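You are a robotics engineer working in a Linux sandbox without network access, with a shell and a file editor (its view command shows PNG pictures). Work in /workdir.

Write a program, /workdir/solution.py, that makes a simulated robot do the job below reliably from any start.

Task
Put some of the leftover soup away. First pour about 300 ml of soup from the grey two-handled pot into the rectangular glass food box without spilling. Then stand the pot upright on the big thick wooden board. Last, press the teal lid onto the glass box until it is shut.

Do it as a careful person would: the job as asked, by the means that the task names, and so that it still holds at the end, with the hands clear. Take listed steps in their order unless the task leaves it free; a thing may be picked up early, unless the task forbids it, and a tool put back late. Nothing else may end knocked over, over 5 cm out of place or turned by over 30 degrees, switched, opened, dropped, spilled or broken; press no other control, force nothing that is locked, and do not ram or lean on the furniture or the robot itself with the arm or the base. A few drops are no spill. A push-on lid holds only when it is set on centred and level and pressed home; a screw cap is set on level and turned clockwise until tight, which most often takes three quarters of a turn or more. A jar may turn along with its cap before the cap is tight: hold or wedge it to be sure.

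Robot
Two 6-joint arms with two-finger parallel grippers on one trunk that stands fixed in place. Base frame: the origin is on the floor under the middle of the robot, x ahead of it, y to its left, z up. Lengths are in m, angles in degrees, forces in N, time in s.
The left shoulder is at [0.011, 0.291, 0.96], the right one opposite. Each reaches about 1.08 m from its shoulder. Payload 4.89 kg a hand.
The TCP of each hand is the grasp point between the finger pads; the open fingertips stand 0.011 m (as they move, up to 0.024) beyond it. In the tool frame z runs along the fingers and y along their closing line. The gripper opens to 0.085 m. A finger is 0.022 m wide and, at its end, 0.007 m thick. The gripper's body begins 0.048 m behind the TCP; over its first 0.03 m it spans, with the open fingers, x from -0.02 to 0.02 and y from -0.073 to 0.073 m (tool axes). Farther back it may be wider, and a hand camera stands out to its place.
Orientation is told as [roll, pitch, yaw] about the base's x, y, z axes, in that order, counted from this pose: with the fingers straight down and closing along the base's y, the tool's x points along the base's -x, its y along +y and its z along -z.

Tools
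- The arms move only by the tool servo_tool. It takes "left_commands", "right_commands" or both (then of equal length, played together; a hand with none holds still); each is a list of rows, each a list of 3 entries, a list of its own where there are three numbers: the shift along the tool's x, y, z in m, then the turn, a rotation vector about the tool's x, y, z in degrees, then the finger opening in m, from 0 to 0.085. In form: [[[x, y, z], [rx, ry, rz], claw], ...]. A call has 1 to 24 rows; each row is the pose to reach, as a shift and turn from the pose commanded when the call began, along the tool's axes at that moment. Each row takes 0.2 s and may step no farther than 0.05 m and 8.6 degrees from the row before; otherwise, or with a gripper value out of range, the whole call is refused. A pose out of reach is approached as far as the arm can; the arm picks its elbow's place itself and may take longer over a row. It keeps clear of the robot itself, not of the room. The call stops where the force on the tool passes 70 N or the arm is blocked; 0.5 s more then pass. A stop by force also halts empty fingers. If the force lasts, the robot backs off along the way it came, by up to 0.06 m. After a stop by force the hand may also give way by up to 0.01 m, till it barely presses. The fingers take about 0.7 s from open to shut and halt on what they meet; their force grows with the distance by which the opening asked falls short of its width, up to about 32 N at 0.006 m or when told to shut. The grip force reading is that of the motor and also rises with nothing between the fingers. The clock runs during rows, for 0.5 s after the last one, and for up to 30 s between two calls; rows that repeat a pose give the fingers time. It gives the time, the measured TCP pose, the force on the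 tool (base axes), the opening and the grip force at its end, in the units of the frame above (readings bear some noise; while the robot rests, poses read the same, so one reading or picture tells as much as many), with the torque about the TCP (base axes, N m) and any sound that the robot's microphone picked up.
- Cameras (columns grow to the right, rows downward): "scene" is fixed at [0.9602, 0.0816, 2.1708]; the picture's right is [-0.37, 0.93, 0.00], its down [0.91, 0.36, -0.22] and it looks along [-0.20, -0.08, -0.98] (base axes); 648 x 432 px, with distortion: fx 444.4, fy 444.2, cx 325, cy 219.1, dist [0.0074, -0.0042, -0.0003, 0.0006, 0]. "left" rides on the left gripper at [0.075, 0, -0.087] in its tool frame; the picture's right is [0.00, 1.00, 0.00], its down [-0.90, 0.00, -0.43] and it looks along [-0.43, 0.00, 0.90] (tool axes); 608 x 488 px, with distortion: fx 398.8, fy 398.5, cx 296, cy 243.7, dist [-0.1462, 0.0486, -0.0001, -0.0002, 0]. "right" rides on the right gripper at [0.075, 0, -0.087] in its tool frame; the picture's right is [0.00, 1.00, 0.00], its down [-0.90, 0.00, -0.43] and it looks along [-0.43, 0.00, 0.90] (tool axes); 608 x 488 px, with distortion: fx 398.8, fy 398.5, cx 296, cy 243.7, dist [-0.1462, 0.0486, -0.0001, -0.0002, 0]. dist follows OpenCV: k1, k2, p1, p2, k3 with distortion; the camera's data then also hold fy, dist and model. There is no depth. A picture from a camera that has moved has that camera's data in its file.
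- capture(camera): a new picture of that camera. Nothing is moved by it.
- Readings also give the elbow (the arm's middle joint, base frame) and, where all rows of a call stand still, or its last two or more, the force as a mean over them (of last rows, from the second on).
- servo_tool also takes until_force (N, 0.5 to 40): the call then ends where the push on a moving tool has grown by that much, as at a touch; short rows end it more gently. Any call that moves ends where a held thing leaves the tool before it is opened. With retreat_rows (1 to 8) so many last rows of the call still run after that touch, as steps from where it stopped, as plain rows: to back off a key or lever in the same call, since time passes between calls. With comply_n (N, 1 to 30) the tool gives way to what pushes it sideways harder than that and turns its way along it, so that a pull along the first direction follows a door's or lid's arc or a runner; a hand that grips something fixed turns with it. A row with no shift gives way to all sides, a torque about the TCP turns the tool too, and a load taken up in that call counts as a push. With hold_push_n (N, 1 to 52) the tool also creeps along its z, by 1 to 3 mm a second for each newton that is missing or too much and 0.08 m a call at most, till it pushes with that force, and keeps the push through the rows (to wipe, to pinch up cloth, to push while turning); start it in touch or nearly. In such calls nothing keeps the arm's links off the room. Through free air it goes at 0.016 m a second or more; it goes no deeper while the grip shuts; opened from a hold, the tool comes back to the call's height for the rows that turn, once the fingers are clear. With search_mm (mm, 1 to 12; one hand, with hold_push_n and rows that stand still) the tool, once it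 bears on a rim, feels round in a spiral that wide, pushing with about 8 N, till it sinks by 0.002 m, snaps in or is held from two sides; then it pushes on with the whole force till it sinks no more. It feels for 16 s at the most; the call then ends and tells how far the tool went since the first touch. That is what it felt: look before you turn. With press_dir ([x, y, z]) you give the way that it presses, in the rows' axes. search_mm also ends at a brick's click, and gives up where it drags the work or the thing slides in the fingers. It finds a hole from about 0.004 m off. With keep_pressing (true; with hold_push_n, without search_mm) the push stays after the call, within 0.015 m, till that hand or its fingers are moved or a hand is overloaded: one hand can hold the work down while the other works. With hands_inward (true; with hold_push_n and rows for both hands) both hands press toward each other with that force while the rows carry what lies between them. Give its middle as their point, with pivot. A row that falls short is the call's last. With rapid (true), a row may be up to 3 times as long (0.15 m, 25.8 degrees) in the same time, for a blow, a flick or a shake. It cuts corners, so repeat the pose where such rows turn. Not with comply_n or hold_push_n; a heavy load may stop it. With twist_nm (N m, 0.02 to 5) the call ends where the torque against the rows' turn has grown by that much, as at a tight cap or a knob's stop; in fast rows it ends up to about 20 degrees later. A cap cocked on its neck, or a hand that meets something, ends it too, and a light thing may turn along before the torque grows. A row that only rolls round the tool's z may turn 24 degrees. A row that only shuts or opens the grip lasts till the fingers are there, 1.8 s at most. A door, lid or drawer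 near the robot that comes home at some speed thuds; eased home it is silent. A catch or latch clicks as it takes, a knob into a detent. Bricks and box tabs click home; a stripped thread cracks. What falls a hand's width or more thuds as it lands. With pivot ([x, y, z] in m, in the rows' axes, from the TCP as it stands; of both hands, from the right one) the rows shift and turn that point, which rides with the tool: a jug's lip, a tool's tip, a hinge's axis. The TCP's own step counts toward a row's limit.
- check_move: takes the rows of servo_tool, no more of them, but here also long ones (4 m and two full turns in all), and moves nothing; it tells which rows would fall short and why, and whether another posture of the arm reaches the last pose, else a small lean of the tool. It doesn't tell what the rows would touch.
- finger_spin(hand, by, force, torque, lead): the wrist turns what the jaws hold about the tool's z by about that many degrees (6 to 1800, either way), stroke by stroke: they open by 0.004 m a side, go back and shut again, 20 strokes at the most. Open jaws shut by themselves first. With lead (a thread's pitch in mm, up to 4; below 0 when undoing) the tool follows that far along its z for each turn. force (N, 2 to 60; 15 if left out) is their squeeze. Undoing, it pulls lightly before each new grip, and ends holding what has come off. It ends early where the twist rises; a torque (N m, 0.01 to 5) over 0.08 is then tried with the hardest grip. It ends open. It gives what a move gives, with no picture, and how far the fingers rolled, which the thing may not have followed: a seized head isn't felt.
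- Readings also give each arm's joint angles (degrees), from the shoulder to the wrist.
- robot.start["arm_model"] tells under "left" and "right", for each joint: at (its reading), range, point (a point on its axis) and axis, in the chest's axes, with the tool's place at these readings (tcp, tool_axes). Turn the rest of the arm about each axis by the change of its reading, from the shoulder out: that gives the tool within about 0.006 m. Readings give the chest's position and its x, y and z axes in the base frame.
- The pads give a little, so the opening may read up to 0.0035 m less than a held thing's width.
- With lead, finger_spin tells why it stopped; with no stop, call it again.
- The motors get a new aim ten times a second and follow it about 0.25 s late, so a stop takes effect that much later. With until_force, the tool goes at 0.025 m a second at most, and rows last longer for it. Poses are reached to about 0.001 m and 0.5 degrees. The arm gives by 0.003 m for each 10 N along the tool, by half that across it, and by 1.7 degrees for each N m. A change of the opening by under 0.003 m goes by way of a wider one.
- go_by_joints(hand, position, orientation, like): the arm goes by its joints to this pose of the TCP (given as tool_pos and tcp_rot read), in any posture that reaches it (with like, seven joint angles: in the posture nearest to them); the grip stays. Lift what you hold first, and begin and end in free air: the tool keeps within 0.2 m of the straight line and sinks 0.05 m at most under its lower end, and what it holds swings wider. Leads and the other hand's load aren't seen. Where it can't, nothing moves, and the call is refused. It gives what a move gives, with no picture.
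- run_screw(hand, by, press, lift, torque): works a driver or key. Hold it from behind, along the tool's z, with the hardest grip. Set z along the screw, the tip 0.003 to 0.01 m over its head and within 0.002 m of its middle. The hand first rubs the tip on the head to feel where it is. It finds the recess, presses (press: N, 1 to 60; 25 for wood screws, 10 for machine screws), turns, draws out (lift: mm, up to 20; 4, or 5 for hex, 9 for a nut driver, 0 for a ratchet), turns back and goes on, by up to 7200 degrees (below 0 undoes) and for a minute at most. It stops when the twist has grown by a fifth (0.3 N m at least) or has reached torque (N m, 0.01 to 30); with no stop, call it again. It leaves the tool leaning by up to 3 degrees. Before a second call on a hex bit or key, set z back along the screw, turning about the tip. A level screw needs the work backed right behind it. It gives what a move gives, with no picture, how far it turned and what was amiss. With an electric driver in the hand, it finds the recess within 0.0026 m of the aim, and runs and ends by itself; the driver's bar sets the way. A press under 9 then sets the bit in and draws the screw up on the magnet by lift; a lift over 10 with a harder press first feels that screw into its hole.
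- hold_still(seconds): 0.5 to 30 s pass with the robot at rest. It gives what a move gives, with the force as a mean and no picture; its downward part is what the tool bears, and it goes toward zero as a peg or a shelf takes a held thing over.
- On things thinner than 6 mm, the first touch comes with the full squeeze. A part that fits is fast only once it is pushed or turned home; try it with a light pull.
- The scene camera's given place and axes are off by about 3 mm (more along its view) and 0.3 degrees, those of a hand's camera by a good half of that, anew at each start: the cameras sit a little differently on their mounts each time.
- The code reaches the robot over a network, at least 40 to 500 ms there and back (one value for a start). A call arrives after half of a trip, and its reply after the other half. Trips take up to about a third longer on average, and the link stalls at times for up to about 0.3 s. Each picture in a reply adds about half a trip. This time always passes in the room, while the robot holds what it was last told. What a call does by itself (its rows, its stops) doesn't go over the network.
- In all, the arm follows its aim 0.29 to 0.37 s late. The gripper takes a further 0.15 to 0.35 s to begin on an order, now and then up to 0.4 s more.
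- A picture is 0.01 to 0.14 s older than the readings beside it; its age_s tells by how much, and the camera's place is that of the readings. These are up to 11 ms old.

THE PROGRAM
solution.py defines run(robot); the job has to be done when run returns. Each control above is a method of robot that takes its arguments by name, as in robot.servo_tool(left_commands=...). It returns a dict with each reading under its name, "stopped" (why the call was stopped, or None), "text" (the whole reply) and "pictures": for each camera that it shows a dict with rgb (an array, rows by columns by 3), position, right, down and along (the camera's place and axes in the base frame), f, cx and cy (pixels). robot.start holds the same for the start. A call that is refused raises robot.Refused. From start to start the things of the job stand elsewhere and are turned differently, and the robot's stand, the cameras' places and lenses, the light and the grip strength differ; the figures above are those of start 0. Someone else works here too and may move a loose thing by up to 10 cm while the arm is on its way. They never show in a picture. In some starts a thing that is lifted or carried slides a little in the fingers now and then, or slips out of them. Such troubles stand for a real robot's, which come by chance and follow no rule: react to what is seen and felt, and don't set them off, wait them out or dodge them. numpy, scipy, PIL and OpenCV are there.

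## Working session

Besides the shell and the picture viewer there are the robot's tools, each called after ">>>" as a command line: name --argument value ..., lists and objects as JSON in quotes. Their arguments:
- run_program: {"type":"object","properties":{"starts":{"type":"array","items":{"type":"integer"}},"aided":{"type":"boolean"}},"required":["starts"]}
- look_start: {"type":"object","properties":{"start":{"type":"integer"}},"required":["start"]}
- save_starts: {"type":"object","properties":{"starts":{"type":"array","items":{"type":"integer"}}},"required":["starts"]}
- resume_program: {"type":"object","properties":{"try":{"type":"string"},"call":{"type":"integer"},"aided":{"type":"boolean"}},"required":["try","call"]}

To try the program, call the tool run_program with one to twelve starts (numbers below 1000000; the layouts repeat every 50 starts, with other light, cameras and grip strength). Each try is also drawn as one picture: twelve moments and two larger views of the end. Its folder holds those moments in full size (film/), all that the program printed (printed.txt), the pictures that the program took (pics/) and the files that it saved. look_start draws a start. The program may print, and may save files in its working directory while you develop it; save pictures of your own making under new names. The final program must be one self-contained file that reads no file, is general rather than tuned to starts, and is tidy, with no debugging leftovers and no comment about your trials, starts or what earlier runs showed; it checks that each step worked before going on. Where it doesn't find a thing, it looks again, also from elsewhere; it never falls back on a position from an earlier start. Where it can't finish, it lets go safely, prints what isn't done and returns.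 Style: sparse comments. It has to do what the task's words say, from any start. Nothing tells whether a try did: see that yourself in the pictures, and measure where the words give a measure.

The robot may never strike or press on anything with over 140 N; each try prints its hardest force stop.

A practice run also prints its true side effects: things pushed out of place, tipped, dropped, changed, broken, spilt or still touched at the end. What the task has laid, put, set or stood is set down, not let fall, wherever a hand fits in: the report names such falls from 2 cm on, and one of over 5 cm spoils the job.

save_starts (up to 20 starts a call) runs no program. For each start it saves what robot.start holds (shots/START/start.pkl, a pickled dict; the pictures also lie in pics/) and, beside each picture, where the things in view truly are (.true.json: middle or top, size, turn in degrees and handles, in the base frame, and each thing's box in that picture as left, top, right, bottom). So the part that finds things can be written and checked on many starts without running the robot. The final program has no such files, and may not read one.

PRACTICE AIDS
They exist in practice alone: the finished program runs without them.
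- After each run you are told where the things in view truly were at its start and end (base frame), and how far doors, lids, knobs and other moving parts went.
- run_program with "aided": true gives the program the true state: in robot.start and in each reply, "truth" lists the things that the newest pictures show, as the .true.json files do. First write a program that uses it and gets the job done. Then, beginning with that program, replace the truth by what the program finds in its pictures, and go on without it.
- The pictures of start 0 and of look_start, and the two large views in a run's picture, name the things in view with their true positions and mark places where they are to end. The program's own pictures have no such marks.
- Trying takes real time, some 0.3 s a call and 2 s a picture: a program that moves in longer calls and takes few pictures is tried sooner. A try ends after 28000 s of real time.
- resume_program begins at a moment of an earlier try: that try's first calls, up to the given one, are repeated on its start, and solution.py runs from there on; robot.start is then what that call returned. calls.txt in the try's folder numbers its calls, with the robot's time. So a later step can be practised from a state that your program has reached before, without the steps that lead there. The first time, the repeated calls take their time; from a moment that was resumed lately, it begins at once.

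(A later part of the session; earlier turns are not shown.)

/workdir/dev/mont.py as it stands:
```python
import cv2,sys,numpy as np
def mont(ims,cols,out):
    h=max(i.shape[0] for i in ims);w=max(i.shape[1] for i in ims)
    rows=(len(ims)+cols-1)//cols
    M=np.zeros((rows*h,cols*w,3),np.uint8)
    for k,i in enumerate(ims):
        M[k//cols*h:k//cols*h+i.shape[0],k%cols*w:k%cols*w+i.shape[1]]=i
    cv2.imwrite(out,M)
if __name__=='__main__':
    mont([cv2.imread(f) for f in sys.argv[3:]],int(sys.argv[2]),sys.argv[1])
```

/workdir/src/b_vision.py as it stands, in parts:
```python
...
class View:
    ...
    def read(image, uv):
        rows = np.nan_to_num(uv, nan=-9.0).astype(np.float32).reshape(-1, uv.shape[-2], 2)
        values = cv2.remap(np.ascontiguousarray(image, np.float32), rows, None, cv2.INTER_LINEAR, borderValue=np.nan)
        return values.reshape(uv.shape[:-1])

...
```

>>> run_program --starts '[24,26,13,19,27,36,3,16,15,34,17,5]' --aided true

```text
start 24: the program ran to its end; ended at 9 s after 10 calls; force stops 0; side effects: none; picture: runs/010_start24/film.png
truly, at the start (base frame, m): enamel pot middle [0.768, -0.109, 0.969], turned -178.0 degrees; glass food box middle [0.854, 0.152, 0.95], turned -29.0 degrees; pastry board middle [0.918, -0.445, 0.93], turned 180.0 degrees
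truly, at the end (base frame, m): enamel pot middle [0.768, -0.109, 0.969], turned -178.0 degrees; glass food box middle [0.854, 0.152, 0.95], turned -29.0 degrees; pastry board middle [0.918, -0.445, 0.93], turned 180.0 degrees
[16.6, 43.6, 0.0, 2.6, 51.5, 88.5, -4.5], 'right_elbow': [0.3416, -0.3294, 1.2661], 'chest position': [0.0002, -0.0, 0.9599], 'chest axes': [[1.0, 0.0, 0.0], [0.0, 1.0, 0.0], [0.0, 0.0, 1.0]], 'truth': [{'name': 'enamel pot', 'centre': [0.768, -0.109, 0.969], 'size': [0.336, 0.242, 0.098], 'yaw': -178.0, 'tilt': 0, 'foot_top_z': [0.92, 1.018], 'handles': [[0.926, -0.104, 1.008], [0.61, -0.114, 1.008]]}, {'name': 'glass food box', 'centre': [0.854, 0.152, 0.95], 'size': [0.194, 0.134, 0.059], 'yaw': -29.0, 'tilt': 0, 'foot_top_z': [0.92, 0.979]}, {'name': 'pastry board', 'centre': [0.918, -0.445, 0.93], 'size': [0.42, 0.376, 0.04], 'yaw': 180.0, 'tilt': 3, 'foot_top_z': [0.9, 0.961]}], 'arm_model': {'left': {'at': [21.21, -13.11, 0.0, 80.43, 67.38, 89.99, 21.21], 'range': [[-170.0, 170.0], [-95.0, 112.0], [0.0, 0.0], [2.0, 164.0], [-66.0, 273.0], [-170.0, 170.0], [-175.0, 175.0]], 'point': [[0.06, 0.42, 0.0], [0.0101, 0.2913, 0.0], [0.0101, 0.2913, 0.0], [-0.0324, 0.4483, 0.4139], [0.3048, 0.3175, 0.5651], [0.2588, 0.1991, 0.5651], [0.3522, 0.1629, 0.4652]], 'axis': [[0.0, 0.0, -1.0], [0.3617, 0.9323, 0.0], [0.0, 0.0, 0.0], [0.3617, 0.9323, 0.0], [-0.3617, -0.9323, 0.0], [0.9323, -0.3617, 0.0012], [-0.0011, 0.0006, 1.0]], 'slides': [False, False, False, False, False, False, False], 'tcp': [0.3523, 0.1628, 0.3232], 'tool_axes': [[-1.0, 0.0, -0.0011], [0.0, 1.0, -0.0006], [0.0011, -0.0006, -1.0]]}, 'right': {'at': [16.07, -6.12, 0.0, 83.09, 77.07, 90.01, 16.06], 'range': [[-170.0, 170.0], [-95.0, 112.0], [0.0, 0.0], [2.0, 164.0], [-66.0, 273.0], [-170.0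, 170.0], [-175.0, 175.0]], 'point': [[0.06, -0.42, 0.0], [0.0218, -0.2874, 0.0], [0.0218, -0.2874, 0.0], [0.0145, -0.4258, 0.4226], [0.3815, -0.3201, 0.511], [0.3463, -0.1981, 0.511], [0.4426, -0.1703, 0.4111]], 'axis': [[0.0, 0.0, 1.0], [-0.2769, 0.9609, 0.0], [0.0, 0.0, 0.0], [-0.2769, 0.9609, 0.0], [0.2769, -0.9609, 0.0], [-0.9609, -0.2769, -0.0017], [0.0017, 0.0002, -1.0]], 'slides': [False, False, False, False, False, False, False], 'tcp': [0.4429, -0.1703, 0.2691], 'tool_axes': [[-1.0, -0.0002, -0.0017], [-0.0002, 1.0, 0.0002], [0.0017, 0.0002, -1.0]]}}, 'sound': None, 'left_mean force': None, 'right_mean force': None, 'right hand out of reach, approached as far as the arm can': 'row 5 (row 5: joint 3 at its end (1 is at the shoulder); short by 0.013 m and 2.0 degrees)', "left joints allow a turn about the tool's z of": [150.0, -190.0], "right joints allow a turn about the tool's z of": [180.0, -170.0]}

start 26: the program ran to its end; ended at 8 s after 10 calls; force stops 0; side effects: none; picture: runs/010_start26/film.png
truly, at the start (base frame, m): enamel pot middle [0.67, -0.13, 0.969], turned -180.0 degrees; glass food box middle [0.795, 0.139, 0.95], turned -143.0 degrees; pastry board middle [0.87, -0.495, 0.93], turned 180.0 degrees; box lid middle [0.62, 0.35, 0.925], turned -180.0 degrees
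truly, at the end (base frame, m): enamel pot middle [0.67, -0.13, 0.969], turned -180.0 degrees; glass food box middle [0.795, 0.139, 0.95], turned -143.0 degrees; pastry board middle [0.87, -0.495, 0.93], turned 180.0 degrees; box lid middle [0.62, 0.35, 0.925], turned -180.0 degrees; spoon middle [0.98, 0.25, 0.929], turned -92.0 degrees
0.95], 'size': [0.194, 0.134, 0.059], 'yaw': -143.0, 'tilt': 0, 'foot_top_z': [0.92, 0.979]}, {'name': 'pastry board', 'centre': [0.87, -0.495, 0.93], 'size': [0.42, 0.376, 0.04], 'yaw': 180.0, 'tilt': 3, 'foot_top_z': [0.9, 0.961]}, {'name': 'box lid', 'centre': [0.62, 0.35, 0.925], 'size': [0.206, 0.142, 0.01], 'yaw': -180.0, 'tilt': 0, 'foot_top_z': [0.92, 0.929]}, {'name': 'spoon', 'centre': [0.98, 0.25, 0.929], 'size': [0.189, 0.039, 0.018], 'yaw': -92.0, 'tilt': 0, 'foot_top_z': [0.92, 0.938], 'handles': [[0.981, 0.276, 0.928]]}], 'arm_model': {'left': {'at': [13.8, -7.1, 0.0, 78.32, 71.25, 89.98, 13.81], 'range': [[-170.0, 170.0], [-95.0, 112.0], [0.0, 0.0], [2.0, 164.0], [-66.0, 273.0], [-170.0, 170.0], [-175.0, 175.0]], 'point': [[0.06, 0.42, 0.0], [0.0271, 0.286, 0.0], [0.0271, 0.286, 0.0], [0.0073, 0.4257, 0.4217], [0.3678, 0.3372, 0.5479], [0.3375, 0.2139, 0.5479], [0.4346, 0.19, 0.448]], 'axis': [[0.0, 0.0, -1.0], [0.2385, 0.9711, 0.0], [0.0, 0.0, 0.0], [0.2385, 0.9711, 0.0], [-0.2385, -0.9711, 0.0], [0.9711, -0.2385, 0.0004], [-0.0003, 0.0004, 1.0]], 'slides': [False, False, False, False, False, False, False], 'tcp': [0.4346, 0.1899, 0.3059], 'tool_axes': [[-1.0, -0.0002, -0.0003], [-0.0002, 1.0, -0.0004], [0.0003, -0.0004, -1.0]]}, 'right': {'at': [15.97, -5.96, 0.0, 81.7, 75.83, 90.01, 15.96], 'range': [[-170.0, 170.0], [-95.0, 112.0], [0.0, 0.0], [2.0, 164.0], [-66.0, 273.0], [-170.0, 170.0], [-175.0, 175.0]], 'point':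 [[0.06, -0.42, 0.0], [0.022, -0.2873, 0.0], [0.022, -0.2873, 0.0], [0.0157, -0.4254, 0.4227], [0.3809, -0.3209, 0.5193], [0.346, -0.1988, 0.5193], [0.4423, -0.1712, 0.4195]], 'axis': [[0.0, 0.0, 1.0], [-0.2752, 0.9614, 0.0], [0.0, 0.0, 0.0], [-0.2752, 0.9614, 0.0], [0.2752, -0.9614, 0.0], [-0.9614, -0.2752, -0.0017], [0.0017, 0.0002, -1.0]], 'slides': [False, False, False, False, False, False, False], 'tcp': [0.4425, -0.1712, 0.2774], 'tool_axes': [[-1.0, -0.0003, -0.0017], [-0.0003, 1.0, 0.0002], [0.0017, 0.0002, -1.0]]}}, 'sound': None, 'left_mean force': None, 'right_mean force': None, 'left hand out of reach, approached as far as the arm can': 'row 7 (row 7: joint 3 at its end (1 is at the shoulder); short by 0.031 m and 0.0 degrees)', 'right hand out of reach, approached as far as the arm can': 'row 7 (row 7: joint 3 at its end (1 is at the shoulder); short by 0.012 m and 2.0 degrees)', "left joints allow a turn about the tool's z of": [150.0, -190.0], "right joints allow a turn about the tool's z of": [190.0, -150.0]}

start 13: the program ran to its end; ended at 12 s after 10 calls; force stops 0; side effects: none; picture: runs/010_start13/film.png
truly, at the start (base frame, m): enamel pot middle [0.874, -0.067, 0.969], turned -87.0 degrees; glass food box middle [0.879, 0.224, 0.95], turned -154.0 degrees; pastry board middle [0.957, -0.446, 0.92], turned 180.0 degrees; box lid middle [0.62, 0.4, 0.925], turned 180.0 degrees
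truly, at the end (base frame, m): enamel pot middle [0.874, -0.067, 0.969], turned -87.0 degrees; glass food box middle [0.879, 0.224, 0.95], turned -154.0 degrees; pastry board middle [0.957, -0.446, 0.92], turned 180.0 degrees; box lid middle [0.62, 0.4, 0.925], turned 180.0 degrees
0.242, 0.098], 'yaw': -87.0, 'tilt': 0, 'foot_top_z': [0.92, 1.018], 'handles': [[0.866, 0.09, 1.008], [0.882, -0.225, 1.008]]}, {'name': 'glass food box', 'centre': [0.879, 0.224, 0.95], 'size': [0.194, 0.134, 0.059], 'yaw': -154.0, 'tilt': 0, 'foot_top_z': [0.92, 0.979]}, {'name': 'pastry board', 'centre': [0.957, -0.446, 0.92], 'size': [0.42, 0.376, 0.04], 'yaw': 180.0, 'tilt': 0, 'foot_top_z': [0.9, 0.94]}, {'name': 'box lid', 'centre': [0.62, 0.4, 0.925], 'size': [0.206, 0.142, 0.01], 'yaw': 180.0, 'tilt': 0, 'foot_top_z': [0.92, 0.929]}], 'arm_model': {'left': {'at': [12.61, -8.36, 0.0, 79.4, 71.03, 89.95, 12.57], 'range': [[-170.0, 170.0], [-95.0, 112.0], [0.0, 0.0], [2.0, 164.0], [-66.0, 273.0], [-170.0, 170.0], [-175.0, 175.0]], 'point': [[0.06, 0.42, 0.0], [0.0299, 0.2853, 0.0], [0.0299, 0.2853, 0.0], [-0.0018, 0.4267, 0.4205], [0.36, 0.3457, 0.5479], [0.3323, 0.2218, 0.5479], [0.4298, 0.1999, 0.4479]], 'axis': [[0.0, 0.0, -1.0], [0.2182, 0.9759, 0.0], [0.0, 0.0, 0.0], [0.2182, 0.9759, 0.0], [-0.2182, -0.9759, 0.0], [0.9759, -0.2182, -0.0001], [0.0003, 0.0009, 1.0]], 'slides': [False, False, False, False, False, False, False], 'tcp': [0.4298, 0.1998, 0.3058], 'tool_axes': [[-1.0, 0.0006, 0.0003], [0.0006, 1.0, -0.0009], [-0.0003, -0.0009, -1.0]]}, 'right': {'at': [27.66, -6.33, 0.0, 77.63, 71.31, 89.99, 27.68], 'range': [[-170.0, 170.0], [-95.0, 112.0], [0.0, 0.0], [2.0, 164.0], [-66.0, 273.0], [-170.0, 170.0], [-175.0, 175.0]], 'point': [[0.06, -0.42, 0.0], [-0.0041, -0.2978, 0.0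], [-0.0041, -0.2978, 0.0], [0.0153, -0.4355, 0.4224], [0.3442, -0.2632, 0.548], [0.2852, -0.1507, 0.548], [0.3738, -0.1042, 0.4481]], 'axis': [[0.0, 0.0, 1.0], [-0.4642, 0.8857, 0.0], [0.0, 0.0, 0.0], [-0.4642, 0.8857, 0.0], [0.4642, -0.8857, 0.0], [-0.8857, -0.4642, -0.0001], [0.0, 0.0001, -1.0]], 'slides': [False, False, False, False, False, False, False], 'tcp': [0.3738, -0.1042, 0.306], 'tool_axes': [[-1.0, 0.0004, 0.0], [0.0004, 1.0, 0.0001], [0.0, 0.0001, -1.0]]}}, 'sound': None, 'left_mean force': None, 'right_mean force': None, 'left hand out of reach, approached as far as the arm can': 'row 9 (row 9: joint 3 at its end (1 is at the shoulder); short by 0.03 m and 0.0 degrees)', 'right hand out of reach, approached as far as the arm can': 'row 3 (row 3: joint 3 at its end (1 is at the shoulder); short by 0.02 m and 2.0 degrees)', "left joints allow a turn about the tool's z of": [150.0, -190.0], "right joints allow a turn about the tool's z of": [170.0, -170.0]}

start 19: the program ran to its end; ended at 11 s after 10 calls; force stops 0; side effects: none; picture: runs/010_start19/film.png
truly, at the start (base frame, m): enamel pot middle [0.903, -0.035, 0.969], turned 1.0 degrees; glass food box middle [0.855, 0.203, 0.95], turned 159.0 degrees; pastry board middle [0.921, -0.395, 0.93], turned 180.0 degrees
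truly, at the end (base frame, m): enamel pot middle [0.903, -0.035, 0.969], turned 1.0 degrees; glass food box middle [0.855, 0.203, 0.95], turned 159.0 degrees; pastry board middle [0.921, -0.395, 0.93], turned 180.0 degrees
': [[1.0, 0.0001, -0.0001], [-0.0001, 1.0, 0.0], [0.0001, 0.0, 1.0]], 'truth': [{'name': 'enamel pot', 'centre': [0.903, -0.035, 0.969], 'size': [0.336, 0.242, 0.098], 'yaw': 1.0, 'tilt': 0, 'foot_top_z': [0.92, 1.018], 'handles': [[0.745, -0.037, 1.008], [1.061, -0.033, 1.008]]}, {'name': 'glass food box', 'centre': [0.855, 0.203, 0.95], 'size': [0.194, 0.134, 0.059], 'yaw': 159.0, 'tilt': 0, 'foot_top_z': [0.92, 0.979]}, {'name': 'pastry board', 'centre': [0.921, -0.395, 0.93], 'size': [0.42, 0.376, 0.04], 'yaw': 180.0, 'tilt': 3, 'foot_top_z': [0.9, 0.961]}], 'arm_model': {'left': {'at': [9.57, -11.48, 0.0, 82.38, 70.91, 89.98, 9.57], 'range': [[-170.0, 170.0], [-95.0, 112.0], [0.0, 0.0], [2.0, 164.0], [-66.0, 273.0], [-170.0, 170.0], [-175.0, 175.0]], 'point': [[0.06, 0.42, 0.0], [0.0371, 0.2839, 0.0], [0.0371, 0.2839, 0.0], [-0.0245, 0.4272, 0.4165], [0.3407, 0.3656, 0.5448], [0.3196, 0.2403, 0.5448], [0.4182, 0.2237, 0.4448]], 'axis': [[0.0, 0.0, -1.0], [0.1663, 0.9861, 0.0], [0.0, 0.0, 0.0], [0.1663, 0.9861, 0.0], [-0.1663, -0.9861, 0.0], [0.9861, -0.1663, 0.0002], [-0.0002, 0.0003, 1.0]], 'slides': [False, False, False, False, False, False, False], 'tcp': [0.4183, 0.2236, 0.3027], 'tool_axes': [[-1.0, 0.0, -0.0002], [0.0, 1.0, -0.0003], [0.0002, -0.0003, -1.0]]}, 'right': {'at': [27.7, -7.26, 0.0, 82.22, 74.97, 90.0, 27.7], 'range': [[-170.0, 170.0], [-95.0, 112.0], [0.0, 0.0], [2.0, 164.0], [-66.0, 273.0], [-170.0, 170.0], [-175.0, 175.0]], 'point': [[0.06, -0.42, 0.0], [-0.0041, -0.2978, 0.0], [-0.0041, -0.2978, 0.0], [0.0092, -0.4388, 0.4216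], [0.3444, -0.2628, 0.5233], [0.2854, -0.1503, 0.5233], [0.3739, -0.1039, 0.4233]], 'axis': [[0.0, 0.0, 1.0], [-0.4648, 0.8854, 0.0], [0.0, 0.0, 0.0], [-0.4648, 0.8854, 0.0], [0.4648, -0.8854, 0.0], [-0.8854, -0.4648, -0.0001], [0.0, 0.0, -1.0]], 'slides': [False, False, False, False, False, False, False], 'tcp': [0.3739, -0.1039, 0.2813], 'tool_axes': [[-1.0, 0.0, 0.0], [0.0, 1.0, 0.0], [0.0, 0.0, -1.0]]}}, 'sound': None, 'left_mean force': None, 'right_mean force': None, 'left hand out of reach, approached as far as the arm can': 'row 9 (row 9: joint 3 at its end (1 is at the shoulder); short by 0.03 m and 0.0 degrees)', 'right hand out of reach, approached as far as the arm can': 'row 4 (row 4: joint 3 at its end (1 is at the shoulder); short by 0.029 m and 3.0 degrees)', "left joints allow a turn about the tool's z of": [150.0, -190.0], "right joints allow a turn about the tool's z of": [170.0, -170.0]}

start 27: the program ran to its end; ended at 13 s after 10 calls; force stops 0; side effects: none; picture: runs/010_start27/film.png
truly, at the start (base frame, m): enamel pot middle [0.757, -0.13, 0.969], turned 180.0 degrees; glass food box middle [0.761, 0.103, 0.95], turned 166.0 degrees; pastry board middle [0.865, -0.506, 0.93], turned 5.0 degrees
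truly, at the end (base frame, m): enamel pot middle [0.757, -0.13, 0.969], turned 180.0 degrees; glass food box middle [0.761, 0.103, 0.95], turned 166.0 degrees; pastry board middle [0.865, -0.506, 0.93], turned 5.0 degrees; box lid middle [0.62, 0.35, 0.925], turned 180.0 degrees
, -0.13, 0.969], 'size': [0.336, 0.242, 0.098], 'yaw': 180.0, 'tilt': 0, 'foot_top_z': [0.92, 1.018], 'handles': [[0.915, -0.13, 1.008], [0.599, -0.13, 1.008]]}, {'name': 'glass food box', 'centre': [0.761, 0.103, 0.95], 'size': [0.194, 0.134, 0.059], 'yaw': 166.0, 'tilt': 0, 'foot_top_z': [0.92, 0.979]}, {'name': 'pastry board', 'centre': [0.865, -0.506, 0.93], 'size': [0.42, 0.376, 0.04], 'yaw': 5.0, 'tilt': 3, 'foot_top_z': [0.9, 0.961]}, {'name': 'box lid', 'centre': [0.62, 0.35, 0.925], 'size': [0.206, 0.142, 0.01], 'yaw': 180.0, 'tilt': 0, 'foot_top_z': [0.92, 0.929]}], 'arm_model': {'left': {'at': [21.05, -11.34, 0.0, 73.8, 62.46, 90.0, 21.03], 'range': [[-170.0, 170.0], [-95.0, 112.0], [0.0, 0.0], [2.0, 164.0], [-66.0, 273.0], [-170.0, 170.0], [-175.0, 175.0]], 'point': [[0.06, 0.42, 0.0], [0.0104, 0.2912, 0.0], [0.0104, 0.2912, 0.0], [-0.0205, 0.4435, 0.4167], [0.3039, 0.3186, 0.5979], [0.2583, 0.2001, 0.5979], [0.3516, 0.1642, 0.4979]], 'axis': [[0.0, 0.0, -1.0], [0.3592, 0.9333, 0.0], [0.0, 0.0, 0.0], [0.3592, 0.9333, 0.0], [-0.3592, -0.9333, 0.0], [0.9333, -0.3592, 0.0], [0.0, 0.0, 1.0]], 'slides': [False, False, False, False, False, False, False], 'tcp': [0.3516, 0.1642, 0.3559], 'tool_axes': [[-1.0, 0.0004, 0.0], [0.0004, 1.0, 0.0], [0.0, 0.0, -1.0]]}, 'right': {'at': [2.64, -5.98, 0.0, 84.64, 78.67, 90.0, 2.66], 'range': [[-170.0, 170.0], [-95.0, 112.0], [0.0, 0.0], [2.0, 164.0], [-66.0, 273.0], [-170.0, 170.0], [-175.0, 175.0]], 'point': [[0.06, -0.42, 0.0], [0.0537, -0.2821,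 0.0], [0.0537, -0.2821, 0.0], [0.0155, -0.415, 0.4227], [0.3994, -0.3974, 0.4997], [0.3936, -0.2705, 0.4997], [0.4935, -0.2659, 0.3997]], 'axis': [[0.0, 0.0, 1.0], [-0.046, 0.9989, 0.0], [0.0, 0.0, 0.0], [-0.046, 0.9989, 0.0], [0.046, -0.9989, 0.0], [-0.9989, -0.046, 0.0], [0.0, 0.0001, -1.0]], 'slides': [False, False, False, False, False, False, False], 'tcp': [0.4935, -0.2659, 0.2577], 'tool_axes': [[-1.0, 0.0004, 0.0], [0.0004, 1.0, 0.0001], [0.0, 0.0001, -1.0]]}}, 'sound': None, 'left_mean force': None, 'right_mean force': None, 'left hand out of reach, approached as far as the arm can': 'row 8 (row 8: joint 3 at its end (1 is at the shoulder); short by 0.037 m and 0.0 degrees)', 'right hand out of reach, approached as far as the arm can': 'row 4 (row 4: joint 3 at its end (1 is at the shoulder); short by 0.022 m and 0.0 degrees)', "left joints allow a turn about the tool's z of": [150.0, -190.0], "right joints allow a turn about the tool's z of": [190.0, -150.0]}

start 36: the program ran to its end; ended at 14 s after 10 calls; force stops 0; side effects: none; picture: runs/010_start36/film.png
truly, at the start (base frame, m): enamel pot middle [0.68, -0.13, 0.969], turned 180.0 degrees; glass food box middle [0.691, 0.154, 0.95], turned 106.0 degrees; pastry board middle [0.745, -0.5, 0.93], turned -94.0 degrees; box lid middle [0.62, 0.35, 0.925], turned 180.0 degrees
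truly, at the end (base frame, m): enamel pot middle [0.68, -0.13, 0.969], turned 180.0 degrees; glass food box middle [0.691, 0.154, 0.95], turned 106.0 degrees; pastry board middle [0.745, -0.5, 0.93], turned -94.0 degrees; box lid middle [0.62, 0.35, 0.925], turned 180.0 degrees
: [0.336, 0.242, 0.098], 'yaw': 180.0, 'tilt': 0, 'foot_top_z': [0.92, 1.018], 'handles': [[0.838, -0.13, 1.008], [0.522, -0.13, 1.008]]}, {'name': 'glass food box', 'centre': [0.691, 0.154, 0.95], 'size': [0.194, 0.134, 0.059], 'yaw': 106.0, 'tilt': 0, 'foot_top_z': [0.92, 0.979]}, {'name': 'pastry board', 'centre': [0.745, -0.5, 0.93], 'size': [0.42, 0.376, 0.04], 'yaw': -94.0, 'tilt': 3, 'foot_top_z': [0.9, 0.961]}, {'name': 'box lid', 'centre': [0.62, 0.35, 0.925], 'size': [0.206, 0.142, 0.01], 'yaw': 180.0, 'tilt': 0, 'foot_top_z': [0.92, 0.929]}], 'arm_model': {'left': {'at': [11.49, -8.75, 0.0, 77.45, 68.71, 89.98, 11.47], 'range': [[-170.0, 170.0], [-95.0, 112.0], [0.0, 0.0], [2.0, 164.0], [-66.0, 273.0], [-170.0, 170.0], [-175.0, 175.0]], 'point': [[0.06, 0.42, 0.0], [0.0325, 0.2848, 0.0], [0.0325, 0.2848, 0.0], [-0.0048, 0.426, 0.42], [0.3531, 0.3533, 0.5625], [0.3278, 0.2288, 0.5625], [0.4258, 0.2089, 0.4625]], 'axis': [[0.0, 0.0, -1.0], [0.1992, 0.98, 0.0], [0.0, 0.0, 0.0], [0.1992, 0.98, 0.0], [-0.1992, -0.98, 0.0], [0.98, -0.1992, 0.0002], [-0.0001, 0.0003, 1.0]], 'slides': [False, False, False, False, False, False, False], 'tcp': [0.4258, 0.2088, 0.3204], 'tool_axes': [[-1.0, 0.0004, -0.0001], [0.0004, 1.0, -0.0003], [0.0001, -0.0003, -1.0]]}, 'right': {'at': [27.57, -6.73, 0.0, 79.04, 72.32, 89.99, 27.6], 'range': [[-170.0, 170.0], [-95.0, 112.0], [0.0, 0.0], [2.0, 164.0], [-66.0, 273.0], [-170.0, 170.0], [-175.0, 175.0]], 'point': [[0.06, -0.42, 0.0], [-0.0039, -0.2977, 0.0],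 [-0.0039, -0.2977, 0.0], [0.0126, -0.4368, 0.4221], [0.3437, -0.264, 0.5412], [0.2849, -0.1514, 0.5412], [0.3735, -0.1051, 0.4412]], 'axis': [[0.0, 0.0, 1.0], [-0.4629, 0.8864, 0.0], [0.0, 0.0, 0.0], [-0.4629, 0.8864, 0.0], [0.4629, -0.8864, 0.0], [-0.8864, -0.4629, 0.0], [0.0, 0.0001, -1.0]], 'slides': [False, False, False, False, False, False, False], 'tcp': [0.3735, -0.1051, 0.2991], 'tool_axes': [[-1.0, 0.0004, 0.0], [0.0004, 1.0, 0.0001], [0.0, 0.0001, -1.0]]}}, 'sound': None, 'left_mean force': None, 'right_mean force': None, 'left hand out of reach, approached as far as the arm can': 'row 9 (row 9: joint 3 at its end (1 is at the shoulder); short by 0.031 m and 0.0 degrees)', 'right hand out of reach, approached as far as the arm can': 'row 9 (row 9: joint 3 at its end (1 is at the shoulder); short by 0.039 m and 0.0 degrees)', "left joints allow a turn about the tool's z of": [150.0, -190.0], "right joints allow a turn about the tool's z of": [190.0, -160.0]}

start 3: the program ran to its end; ended at 13 s after 10 calls; force stops 0; side effects: none; picture: runs/010_start3/film.png
truly, at the start (base frame, m): enamel pot middle [0.758, -0.08, 0.969], turned 180.0 degrees; glass food box middle [0.921, 0.199, 0.95], turned 67.0 degrees; pastry board middle [0.958, -0.446, 0.92], turned 180.0 degrees
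truly, at the end (base frame, m): enamel pot middle [0.758, -0.08, 0.969], turned 180.0 degrees; glass food box middle [0.921, 0.199, 0.95], turned 67.0 degrees; pastry board middle [0.958, -0.446, 0.92], turned 180.0 degrees; box lid middle [0.62, 0.4, 0.925], turned 180.0 degrees
 axes': [[1.0, 0.0, 0.0], [0.0, 1.0, -0.0001], [0.0, 0.0001, 1.0]], 'truth': [{'name': 'enamel pot', 'centre': [0.758, -0.08, 0.969], 'size': [0.336, 0.242, 0.098], 'yaw': 180.0, 'tilt': 0, 'foot_top_z': [0.92, 1.018], 'handles': [[0.916, -0.08, 1.008], [0.6, -0.08, 1.008]]}, {'name': 'glass food box', 'centre': [0.921, 0.199, 0.95], 'size': [0.194, 0.134, 0.059], 'yaw': 67.0, 'tilt': 0, 'foot_top_z': [0.92, 0.979]}, {'name': 'pastry board', 'centre': [0.958, -0.446, 0.92], 'size': [0.42, 0.376, 0.04], 'yaw': 180.0, 'tilt': 0, 'foot_top_z': [0.9, 0.94]}, {'name': 'box lid', 'centre': [0.62, 0.4, 0.925], 'size': [0.206, 0.142, 0.01], 'yaw': 180.0, 'tilt': 0, 'foot_top_z': [0.92, 0.929]}], 'arm_model': {'left': {'at': [17.21, -16.68, 0.0, 80.66, 64.03, 89.99, 17.19], 'range': [[-170.0, 170.0], [-95.0, 112.0], [0.0, 0.0], [2.0, 164.0], [-66.0, 273.0], [-170.0, 170.0], [-175.0, 175.0]], 'point': [[0.06, 0.42, 0.0], [0.0192, 0.2882, 0.0], [0.0192, 0.2882, 0.0], [-0.0586, 0.4494, 0.4071], [0.2779, 0.3452, 0.5791], [0.2403, 0.2239, 0.5791], [0.3359, 0.1942, 0.4792]], 'axis': [[0.0, 0.0, -1.0], [0.2959, 0.9552, 0.0], [0.0, 0.0, 0.0], [0.2959, 0.9552, 0.0], [-0.2959, -0.9552, 0.0], [0.9552, -0.2959, 0.0009], [-0.0009, 0.0004, 1.0]], 'slides': [False, False, False, False, False, False, False], 'tcp': [0.336, 0.1942, 0.3371], 'tool_axes': [[-1.0, 0.0004, -0.0009], [0.0004, 1.0, -0.0004], [0.0009, -0.0004, -1.0]]}, 'right': {'at': [20.91, -0.98, 0.0, 79.34, 78.37, 90.0, 20.93], 'range': [[-170.0, 170.0],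 [-95.0, 112.0], [0.0, 0.0], [2.0, 164.0], [-66.0, 273.0], [-170.0, 170.0], [-175.0, 175.0]], 'point': [[0.06, -0.42, 0.0], [0.0108, -0.2911, 0.0], [0.0108, -0.2911, 0.0], [0.0507, -0.4161, 0.4249], [0.4094, -0.279, 0.504], [0.364, -0.1604, 0.504], [0.4575, -0.1247, 0.404]], 'axis': [[0.0, 0.0, 1.0], [-0.3569, 0.9342, 0.0], [0.0, 0.0, 0.0], [-0.3569, 0.9342, 0.0], [0.3569, -0.9342, 0.0], [-0.9342, -0.3569, -0.0001], [0.0001, 0.0001, -1.0]], 'slides': [False, False, False, False, False, False, False], 'tcp': [0.4575, -0.1247, 0.262], 'tool_axes': [[-1.0, 0.0004, -0.0001], [0.0004, 1.0, 0.0001], [0.0001, 0.0001, -1.0]]}}, 'sound': None, 'left_mean force': None, 'right_mean force': None, 'right hand out of reach, approached as far as the arm can': 'row 1 (row 1: joint 3 at its end (1 is at the shoulder); short by 0.02 m and 2.0 degrees)', "left joints allow a turn about the tool's z of": [150.0, -190.0], "right joints allow a turn about the tool's z of": [160.0, -180.0]}

start 16: the program ran to its end; ended at 10 s after 10 calls; force stops 0; side effects: none; picture: runs/010_start16/film.png
truly, at the start (base frame, m): enamel pot middle [0.719, -0.068, 0.969], turned 160.0 degrees; glass food box middle [0.939, 0.226, 0.95], turned -97.0 degrees; pastry board middle [0.918, -0.461, 0.93], turned 177.0 degrees
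truly, at the end (base frame, m): enamel pot middle [0.719, -0.068, 0.969], turned 160.0 degrees; glass food box middle [0.939, 0.226, 0.95], turned -97.0 degrees; pastry board middle [0.918, -0.461, 0.93], turned 177.0 degrees; box lid middle [0.62, 0.4, 0.925], turned -180.0 degrees
098], 'yaw': 160.0, 'tilt': 0, 'foot_top_z': [0.92, 1.018], 'handles': [[0.868, -0.121, 1.008], [0.57, -0.015, 1.008]]}, {'name': 'glass food box', 'centre': [0.939, 0.226, 0.95], 'size': [0.194, 0.134, 0.059], 'yaw': -97.0, 'tilt': 0, 'foot_top_z': [0.92, 0.979]}, {'name': 'pastry board', 'centre': [0.918, -0.461, 0.93], 'size': [0.42, 0.376, 0.04], 'yaw': 177.0, 'tilt': 3, 'foot_top_z': [0.9, 0.96]}, {'name': 'box lid', 'centre': [0.62, 0.4, 0.925], 'size': [0.206, 0.142, 0.01], 'yaw': -180.0, 'tilt': 0, 'foot_top_z': [0.92, 0.929]}], 'arm_model': {'left': {'at': [2.78, -15.2, 0.0, 77.94, 62.76, 89.98, 2.78], 'range': [[-170.0, 170.0], [-95.0, 112.0], [0.0, 0.0], [2.0, 164.0], [-66.0, 273.0], [-170.0, 170.0], [-175.0, 175.0]], 'point': [[0.06, 0.42, 0.0], [0.0533, 0.2822, 0.0], [0.0533, 0.2822, 0.0], [-0.0517, 0.4184, 0.4101], [0.2964, 0.4015, 0.5897], [0.2902, 0.2747, 0.5897], [0.3901, 0.2698, 0.4897]], 'axis': [[0.0, 0.0, -1.0], [0.0485, 0.9988, 0.0], [0.0, 0.0, 0.0], [0.0485, 0.9988, 0.0], [-0.0485, -0.9988, 0.0], [0.9988, -0.0485, 0.0003], [-0.0003, 0.0003, 1.0]], 'slides': [False, False, False, False, False, False, False], 'tcp': [0.3902, 0.2697, 0.3477], 'tool_axes': [[-1.0, 0.0, -0.0003], [0.0, 1.0, -0.0003], [0.0003, -0.0003, -1.0]]}, 'right': {'at': [15.96, -6.37, 0.0, 83.98, 77.7, 90.01, 15.95], 'range': [[-170.0, 170.0], [-95.0, 112.0], [0.0, 0.0], [2.0, 164.0], [-66.0, 273.0], [-170.0, 170.0], [-175.0, 175.0]], 'point': [[0.06, -0.42, 0.0], [0.0221, -0.2873, 0.0], [0.0221, -0.2873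, 0.0], [0.0127, -0.4262, 0.4224], [0.3808, -0.321, 0.5065], [0.3459, -0.1989, 0.5065], [0.4422, -0.1714, 0.4067]], 'axis': [[0.0, 0.0, 1.0], [-0.2749, 0.9615, 0.0], [0.0, 0.0, 0.0], [-0.2749, 0.9615, 0.0], [0.2749, -0.9615, 0.0], [-0.9615, -0.2749, -0.0017], [0.0017, 0.0002, -1.0]], 'slides': [False, False, False, False, False, False, False], 'tcp': [0.4425, -0.1713, 0.2646], 'tool_axes': [[-1.0, -0.0002, -0.0017], [-0.0002, 1.0, 0.0002], [0.0017, 0.0002, -1.0]]}}, 'sound': None, 'left_mean force': None, 'right_mean force': None, 'left hand out of reach, approached as far as the arm can': 'row 4 (row 4: joint 3 at its end (1 is at the shoulder); short by 0.025 m and 1.0 degrees)', 'right hand out of reach, approached as far as the arm can': 'row 2 (row 2: joint 3 at its end (1 is at the shoulder); short by 0.039 m and 4.0 degrees)', "left joints allow a turn about the tool's z of": [150.0, -190.0], "right joints allow a turn about the tool's z of": [160.0, -180.0]}

start 15: the program ran to its end; ended at 12 s after 10 calls; force stops 0; side effects: none; picture: runs/010_start15/film.png
truly, at the start (base frame, m): enamel pot middle [0.673, -0.08, 0.969], turned -180.0 degrees; glass food box middle [0.66, 0.175, 0.95], turned -151.0 degrees; pastry board middle [0.873, -0.445, 0.93], turned 180.0 degrees; box lid middle [0.62, 0.4, 0.925], turned -180.0 degrees
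truly, at the end (base frame, m): enamel pot middle [0.673, -0.08, 0.969], turned -180.0 degrees; glass food box middle [0.66, 0.175, 0.95], turned -151.0 degrees; pastry board middle [0.873, -0.445, 0.93], turned 180.0 degrees; box lid middle [0.62, 0.4, 0.925], turned -180.0 degrees
'size': [0.336, 0.242, 0.098], 'yaw': -180.0, 'tilt': 0, 'foot_top_z': [0.92, 1.018], 'handles': [[0.831, -0.08, 1.008], [0.515, -0.08, 1.008]]}, {'name': 'glass food box', 'centre': [0.66, 0.175, 0.95], 'size': [0.194, 0.134, 0.059], 'yaw': -151.0, 'tilt': 0, 'foot_top_z': [0.92, 0.979]}, {'name': 'pastry board', 'centre': [0.873, -0.445, 0.93], 'size': [0.42, 0.376, 0.04], 'yaw': 180.0, 'tilt': 3, 'foot_top_z': [0.9, 0.961]}, {'name': 'box lid', 'centre': [0.62, 0.4, 0.925], 'size': [0.206, 0.142, 0.01], 'yaw': -180.0, 'tilt': 0, 'foot_top_z': [0.92, 0.929]}], 'arm_model': {'left': {'at': [3.79, -16.03, 0.0, 83.25, 67.22, 89.96, 3.77], 'range': [[-170.0, 170.0], [-95.0, 112.0], [0.0, 0.0], [2.0, 164.0], [-66.0, 273.0], [-170.0, 170.0], [-175.0, 175.0]], 'point': [[0.06, 0.42, 0.0], [0.0509, 0.2823, 0.0], [0.0509, 0.2823, 0.0], [-0.0575, 0.4208, 0.4085], [0.3031, 0.3969, 0.5602], [0.2947, 0.2701, 0.5602], [0.3945, 0.2635, 0.4602]], 'axis': [[0.0, 0.0, -1.0], [0.0662, 0.9978, 0.0], [0.0, 0.0, 0.0], [0.0662, 0.9978, 0.0], [-0.0662, -0.9978, 0.0], [0.9978, -0.0662, -0.0002], [0.0002, 0.0006, 1.0]], 'slides': [False, False, False, False, False, False, False], 'tcp': [0.3944, 0.2634, 0.3182], 'tool_axes': [[-1.0, 0.0004, 0.0002], [0.0004, 1.0, -0.0006], [-0.0002, -0.0006, -1.0]]}, 'right': {'at': [29.14, -5.62, 0.0, 81.39, 75.76, 90.0, 29.14], 'range': [[-170.0, 170.0], [-95.0, 112.0], [0.0, 0.0], [2.0, 164.0], [-66.0, 273.0], [-170.0, 170.0], [-175.0, 175.0]], 'point': [[0.06, -0.42, 0.0], [-0.0072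, -0.2995, 0.0], [-0.0072, -0.2995, 0.0], [0.0202, -0.4342, 0.423], [0.3521, -0.2491, 0.5193], [0.2902, -0.1382, 0.5193], [0.3776, -0.0895, 0.4193]], 'axis': [[0.0, 0.0, 1.0], [-0.487, 0.8734, 0.0], [0.0, 0.0, 0.0], [-0.487, 0.8734, 0.0], [0.487, -0.8734, 0.0], [-0.8734, -0.487, 0.0], [0.0, 0.0, -1.0]], 'slides': [False, False, False, False, False, False, False], 'tcp': [0.3776, -0.0895, 0.2773], 'tool_axes': [[-1.0, 0.0, 0.0], [0.0, 1.0, 0.0], [0.0, 0.0, -1.0]]}}, 'sound': None, 'left_mean force': None, 'right_mean force': None, 'left hand out of reach, approached as far as the arm can': 'row 9 (row 9: joint 3 at its end (1 is at the shoulder); short by 0.029 m and 0.0 degrees)', 'right hand out of reach, approached as far as the arm can': 'row 9 (row 9: joint 3 at its end (1 is at the shoulder); short by 0.038 m and 0.0 degrees)', "left joints allow a turn about the tool's z of": [150.0, -190.0], "right joints allow a turn about the tool's z of": [180.0, -160.0]}

start 34: the program ran to its end; ended at 9 s after 10 calls; force stops 0; side effects: none; picture: runs/010_start34/film.png
truly, at the start (base frame, m): enamel pot middle [0.699, -0.13, 0.969], turned -180.0 degrees; glass food box middle [0.827, 0.118, 0.95], turned -177.0 degrees; pastry board middle [0.9, -0.496, 0.93], turned -180.0 degrees
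truly, at the end (base frame, m): enamel pot middle [0.699, -0.13, 0.969], turned -180.0 degrees; glass food box middle [0.827, 0.118, 0.95], turned -177.0 degrees; pastry board middle [0.9, -0.496, 0.93], turned -180.0 degrees
001, 0.0], [-0.0001, 1.0, 0.0], [0.0, 0.0, 1.0]], 'truth': [{'name': 'enamel pot', 'centre': [0.699, -0.13, 0.969], 'size': [0.336, 0.242, 0.098], 'yaw': -180.0, 'tilt': 0, 'foot_top_z': [0.92, 1.018], 'handles': [[0.857, -0.13, 1.008], [0.541, -0.13, 1.008]]}, {'name': 'glass food box', 'centre': [0.827, 0.118, 0.95], 'size': [0.194, 0.134, 0.059], 'yaw': -177.0, 'tilt': 0, 'foot_top_z': [0.92, 0.979]}, {'name': 'pastry board', 'centre': [0.9, -0.496, 0.93], 'size': [0.42, 0.376, 0.04], 'yaw': -180.0, 'tilt': 3, 'foot_top_z': [0.9, 0.961]}], 'arm_model': {'left': {'at': [23.88, -8.99, 0.0, 74.11, 65.12, 90.03, 23.89], 'range': [[-170.0, 170.0], [-95.0, 112.0], [0.0, 0.0], [2.0, 164.0], [-66.0, 273.0], [-170.0, 170.0], [-175.0, 175.0]], 'point': [[0.06, 0.42, 0.0], [0.0041, 0.2938, 0.0], [0.0041, 0.2938, 0.0], [-0.0035, 0.4405, 0.4198], [0.3217, 0.2965, 0.5847], [0.2702, 0.1804, 0.5847], [0.3617, 0.1399, 0.4846]], 'axis': [[0.0, 0.0, -1.0], [0.4048, 0.9144, 0.0], [0.0, 0.0, 0.0], [0.4048, 0.9144, 0.0], [-0.4048, -0.9144, 0.0], [0.9144, -0.4048, -0.0002], [0.0, -0.0005, 1.0]], 'slides': [False, False, False, False, False, False, False], 'tcp': [0.3617, 0.14, 0.3426], 'tool_axes': [[-1.0, -0.0001, 0.0], [-0.0001, 1.0, 0.0005], [0.0, 0.0005, -1.0]]}, 'right': {'at': [23.47, -9.9, 0.0, 76.36, 66.5, 89.82, 23.5], 'range': [[-170.0, 170.0], [-95.0, 112.0], [0.0, 0.0], [2.0, 164.0], [-66.0, 273.0], [-170.0, 170.0], [-175.0, 175.0]], 'point': [[0.06, -0.42, 0.0], [0.005, -0.2934, 0.0], [0.005, -0.2934, 0.0], [-0.0098, -0.4427, 0.4187], [0.3199, -0.2996,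 0.5752], [0.2693, -0.1831, 0.5752], [0.3609, -0.1429, 0.4753]], 'axis': [[0.0, 0.0, 1.0], [-0.3982, 0.9173, 0.0], [0.0, 0.0, 0.0], [-0.3982, 0.9173, 0.0], [0.3982, -0.9173, 0.0], [-0.9173, -0.3982, -0.0007], [-0.0006, 0.0032, -1.0]], 'slides': [False, False, False, False, False, False, False], 'tcp': [0.3608, -0.1425, 0.3332], 'tool_axes': [[-1.0, 0.0006, 0.0006], [0.0006, 1.0, 0.0032], [-0.0006, 0.0032, -1.0]]}}, 'sound': None, 'left_mean force': None, 'right_mean force': None, 'left hand out of reach, approached as far as the arm can': 'row 8 (row 8: joint 3 at its end (1 is at the shoulder); short by 0.038 m and 0.0 degrees)', 'right hand out of reach, approached as far as the arm can': 'row 6 (row 6: joint 3 at its end (1 is at the shoulder); short by 0.012 m and 2.0 degrees)', "left joints allow a turn about the tool's z of": [150.0, -190.0], "right joints allow a turn about the tool's z of": [190.0, -160.0]}

start 17: the program ran to its end; ended at 10 s after 10 calls; force stops 0; side effects: none; picture: runs/010_start17/film.png
truly, at the start (base frame, m): enamel pot middle [0.848, -0.042, 0.969], turned 162.0 degrees; glass food box middle [0.933, 0.255, 0.95], turned 154.0 degrees; pastry board middle [0.808, -0.427, 0.93], turned -175.0 degrees; box lid middle [0.67, 0.4, 0.925], turned 180.0 degrees
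truly, at the end (base frame, m): enamel pot middle [0.848, -0.042, 0.969], turned 162.0 degrees; glass food box middle [0.933, 0.255, 0.95], turned 154.0 degrees; pastry board middle [0.808, -0.427, 0.93], turned -175.0 degrees
1, 0.96], 'chest axes': [[1.0, 0.0001, -0.0001], [-0.0001, 1.0, 0.0], [0.0001, 0.0, 1.0]], 'truth': [{'name': 'enamel pot', 'centre': [0.848, -0.042, 0.969], 'size': [0.336, 0.242, 0.098], 'yaw': 162.0, 'tilt': 0, 'foot_top_z': [0.92, 1.018], 'handles': [[0.998, -0.091, 1.008], [0.698, 0.007, 1.008]]}, {'name': 'glass food box', 'centre': [0.933, 0.255, 0.95], 'size': [0.194, 0.134, 0.059], 'yaw': 154.0, 'tilt': 0, 'foot_top_z': [0.92, 0.979]}, {'name': 'pastry board', 'centre': [0.808, -0.427, 0.93], 'size': [0.42, 0.376, 0.04], 'yaw': -175.0, 'tilt': 3, 'foot_top_z': [0.9, 0.961]}], 'arm_model': {'left': {'at': [10.67, -11.06, 0.0, 84.51, 73.46, 90.0, 10.64], 'range': [[-170.0, 170.0], [-95.0, 112.0], [0.0, 0.0], [2.0, 164.0], [-66.0, 273.0], [-170.0, 170.0], [-175.0, 175.0]], 'point': [[0.06, 0.42, 0.0], [0.0345, 0.2844, 0.0], [0.0345, 0.2844, 0.0], [-0.0214, 0.4282, 0.4171], [0.3479, 0.3586, 0.5287], [0.3244, 0.2338, 0.5287], [0.4226, 0.2153, 0.4287]], 'axis': [[0.0, 0.0, -1.0], [0.1851, 0.9827, 0.0], [0.0, 0.0, 0.0], [0.1851, 0.9827, 0.0], [-0.1851, -0.9827, 0.0], [0.9827, -0.1851, 0.0], [0.0, 0.0, 1.0]], 'slides': [False, False, False, False, False, False, False], 'tcp': [0.4226, 0.2153, 0.2867], 'tool_axes': [[-1.0, 0.0005, 0.0], [0.0005, 1.0, 0.0], [0.0, 0.0, -1.0]]}, 'right': {'at': [-47.22, -18.74, 0.0, 92.76, 74.02, 90.0, -47.23], 'range': [[-170.0, 170.0], [-95.0, 112.0], [0.0, 0.0], [2.0, 164.0], [-66.0, 273.0], [-170.0, 170.0], [-175.0, 175.0]], 'point': [[0.06, -0.42, 0.0], [0.1613, -0.3263, 0.0], [0.1613, -0.3263, 0.0], [-0.0276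, -0.315, 0.4025], [0.2283, -0.5916, 0.5104], [0.3216, -0.5054, 0.5104], [0.3895, -0.5788, 0.4104]], 'axis': [[0.0, 0.0, 1.0], [0.734, 0.6791, 0.0], [0.0, 0.0, 0.0], [0.734, 0.6791, 0.0], [-0.734, -0.6791, 0.0], [-0.6791, 0.734, 0.0], [0.0, 0.0, -1.0]], 'slides': [False, False, False, False, False, False, False], 'tcp': [0.3895, -0.5788, 0.2683], 'tool_axes': [[-1.0, 0.0, 0.0], [0.0, 1.0, 0.0], [0.0, 0.0, -1.0]]}}, 'sound': None, 'left_mean force': None, 'right_mean force': None, 'left hand out of reach, approached as far as the arm can': 'row 11 (row 11: joint 3 at its end (1 is at the shoulder); short by 0.007 m and 0.0 degrees)', "left joints allow a turn about the tool's z of": [150.0, -190.0], "right joints allow a turn about the tool's z of": [170.0, -170.0], 'right hand out of reach, approached as far as the arm can': 'row 2 (row 2: joint 3 at its end (1 is at the shoulder); short by 0.03 m and 2.0 degrees)'}

start 5: the program ran to its end; ended at 9 s after 10 calls; force stops 0; side effects: none; picture: runs/010_start5/film.png
truly, at the start (base frame, m): enamel pot middle [0.797, -0.119, 0.969], turned -180.0 degrees; glass food box middle [0.67, 0.152, 0.95], turned -86.0 degrees; pastry board middle [0.92, -0.527, 0.92], turned -180.0 degrees; box lid middle [0.62, 0.35, 0.925], turned -180.0 degrees
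truly, at the end (base frame, m): enamel pot middle [0.797, -0.119, 0.969], turned -180.0 degrees; glass food box middle [0.67, 0.152, 0.95], turned -86.0 degrees; pastry board middle [0.92, -0.527, 0.92], turned -180.0 degrees; box lid middle [0.62, 0.35, 0.925], turned -180.0 degrees
6, 0.242, 0.098], 'yaw': -180.0, 'tilt': 0, 'foot_top_z': [0.92, 1.018], 'handles': [[0.955, -0.118, 1.008], [0.639, -0.12, 1.008]]}, {'name': 'glass food box', 'centre': [0.67, 0.152, 0.95], 'size': [0.194, 0.134, 0.059], 'yaw': -86.0, 'tilt': 0, 'foot_top_z': [0.92, 0.979]}, {'name': 'pastry board', 'centre': [0.92, -0.527, 0.92], 'size': [0.42, 0.376, 0.04], 'yaw': -180.0, 'tilt': 0, 'foot_top_z': [0.9, 0.94]}, {'name': 'box lid', 'centre': [0.62, 0.35, 0.925], 'size': [0.206, 0.142, 0.01], 'yaw': -180.0, 'tilt': 0, 'foot_top_z': [0.92, 0.929]}], 'arm_model': {'left': {'at': [7.75, -12.0, 0.0, 78.97, 66.97, 89.98, 7.75], 'range': [[-170.0, 170.0], [-95.0, 112.0], [0.0, 0.0], [2.0, 164.0], [-66.0, 273.0], [-170.0, 170.0], [-175.0, 175.0]], 'point': [[0.06, 0.42, 0.0], [0.0414, 0.2833, 0.0], [0.0414, 0.2833, 0.0], [-0.0285, 0.425, 0.4157], [0.3289, 0.3763, 0.5691], [0.3118, 0.2505, 0.5691], [0.4109, 0.237, 0.4691]], 'axis': [[0.0, 0.0, -1.0], [0.1349, 0.9909, 0.0], [0.0, 0.0, 0.0], [0.1349, 0.9909, 0.0], [-0.1349, -0.9909, 0.0], [0.9909, -0.1349, 0.0002], [-0.0001, 0.0003, 1.0]], 'slides': [False, False, False, False, False, False, False], 'tcp': [0.4109, 0.2369, 0.3271], 'tool_axes': [[-1.0, 0.0, -0.0001], [0.0, 1.0, -0.0003], [0.0001, -0.0003, -1.0]]}, 'right': {'at': [22.92, -10.94, 0.0, 78.38, 67.49, 89.83, 22.95], 'range': [[-170.0, 170.0], [-95.0, 112.0], [0.0, 0.0], [2.0, 164.0], [-66.0, 273.0], [-170.0, 170.0], [-175.0, 175.0]], 'point': [[0.06, -0.42, 0.0], [0.0063, -0.2929, 0.0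], [0.0063, -0.2929, 0.0], [-0.017, -0.445, 0.4173], [0.3164, -0.304, 0.5676], [0.267, -0.187, 0.5676], [0.359, -0.1478, 0.4677]], 'axis': [[0.0, 0.0, 1.0], [-0.3895, 0.921, 0.0], [0.0, 0.0, 0.0], [-0.3895, 0.921, 0.0], [0.3895, -0.921, 0.0], [-0.921, -0.3895, -0.0007], [-0.0005, 0.003, -1.0]], 'slides': [False, False, False, False, False, False, False], 'tcp': [0.3589, -0.1473, 0.3257], 'tool_axes': [[-1.0, 0.0004, 0.0005], [0.0005, 1.0, 0.003], [-0.0005, 0.003, -1.0]]}}, 'sound': None, 'left_mean force': None, 'right_mean force': None, 'left hand out of reach, approached as far as the arm can': 'row 8 (row 8: joint 3 at its end (1 is at the shoulder); short by 0.03 m and 0.0 degrees)', 'right hand out of reach, approached as far as the arm can': 'row 2 (row 2: joint 3 at its end (1 is at the shoulder); short by 0.033 m and 0.0 degrees)', "left joints allow a turn about the tool's z of": [150.0, -190.0], "right joints allow a turn about the tool's z of": [180.0, -160.0]}
```

```bash
cd /workdir && python3 - <<'E'
import pickle,cv2,numpy as np
exec(open('dev/mont.py').read().split("if __name__")[0])
ims=[]
for s in (24,26,13,19,27,36,3,16,15,34,17,5):
    for n in ('sl','sr'):
        p=pickle.load(open(f'runs/010_start{s}/{n}.pkl','rb'))['pic'];ims.append(cv2.resize(p['rgb'][...,::-1],None,fx=.5,fy=.5,interpolation=cv2.INTER_AREA))
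mont(ims,6,'dev/m.png')
E
```

```text
(no output)
```

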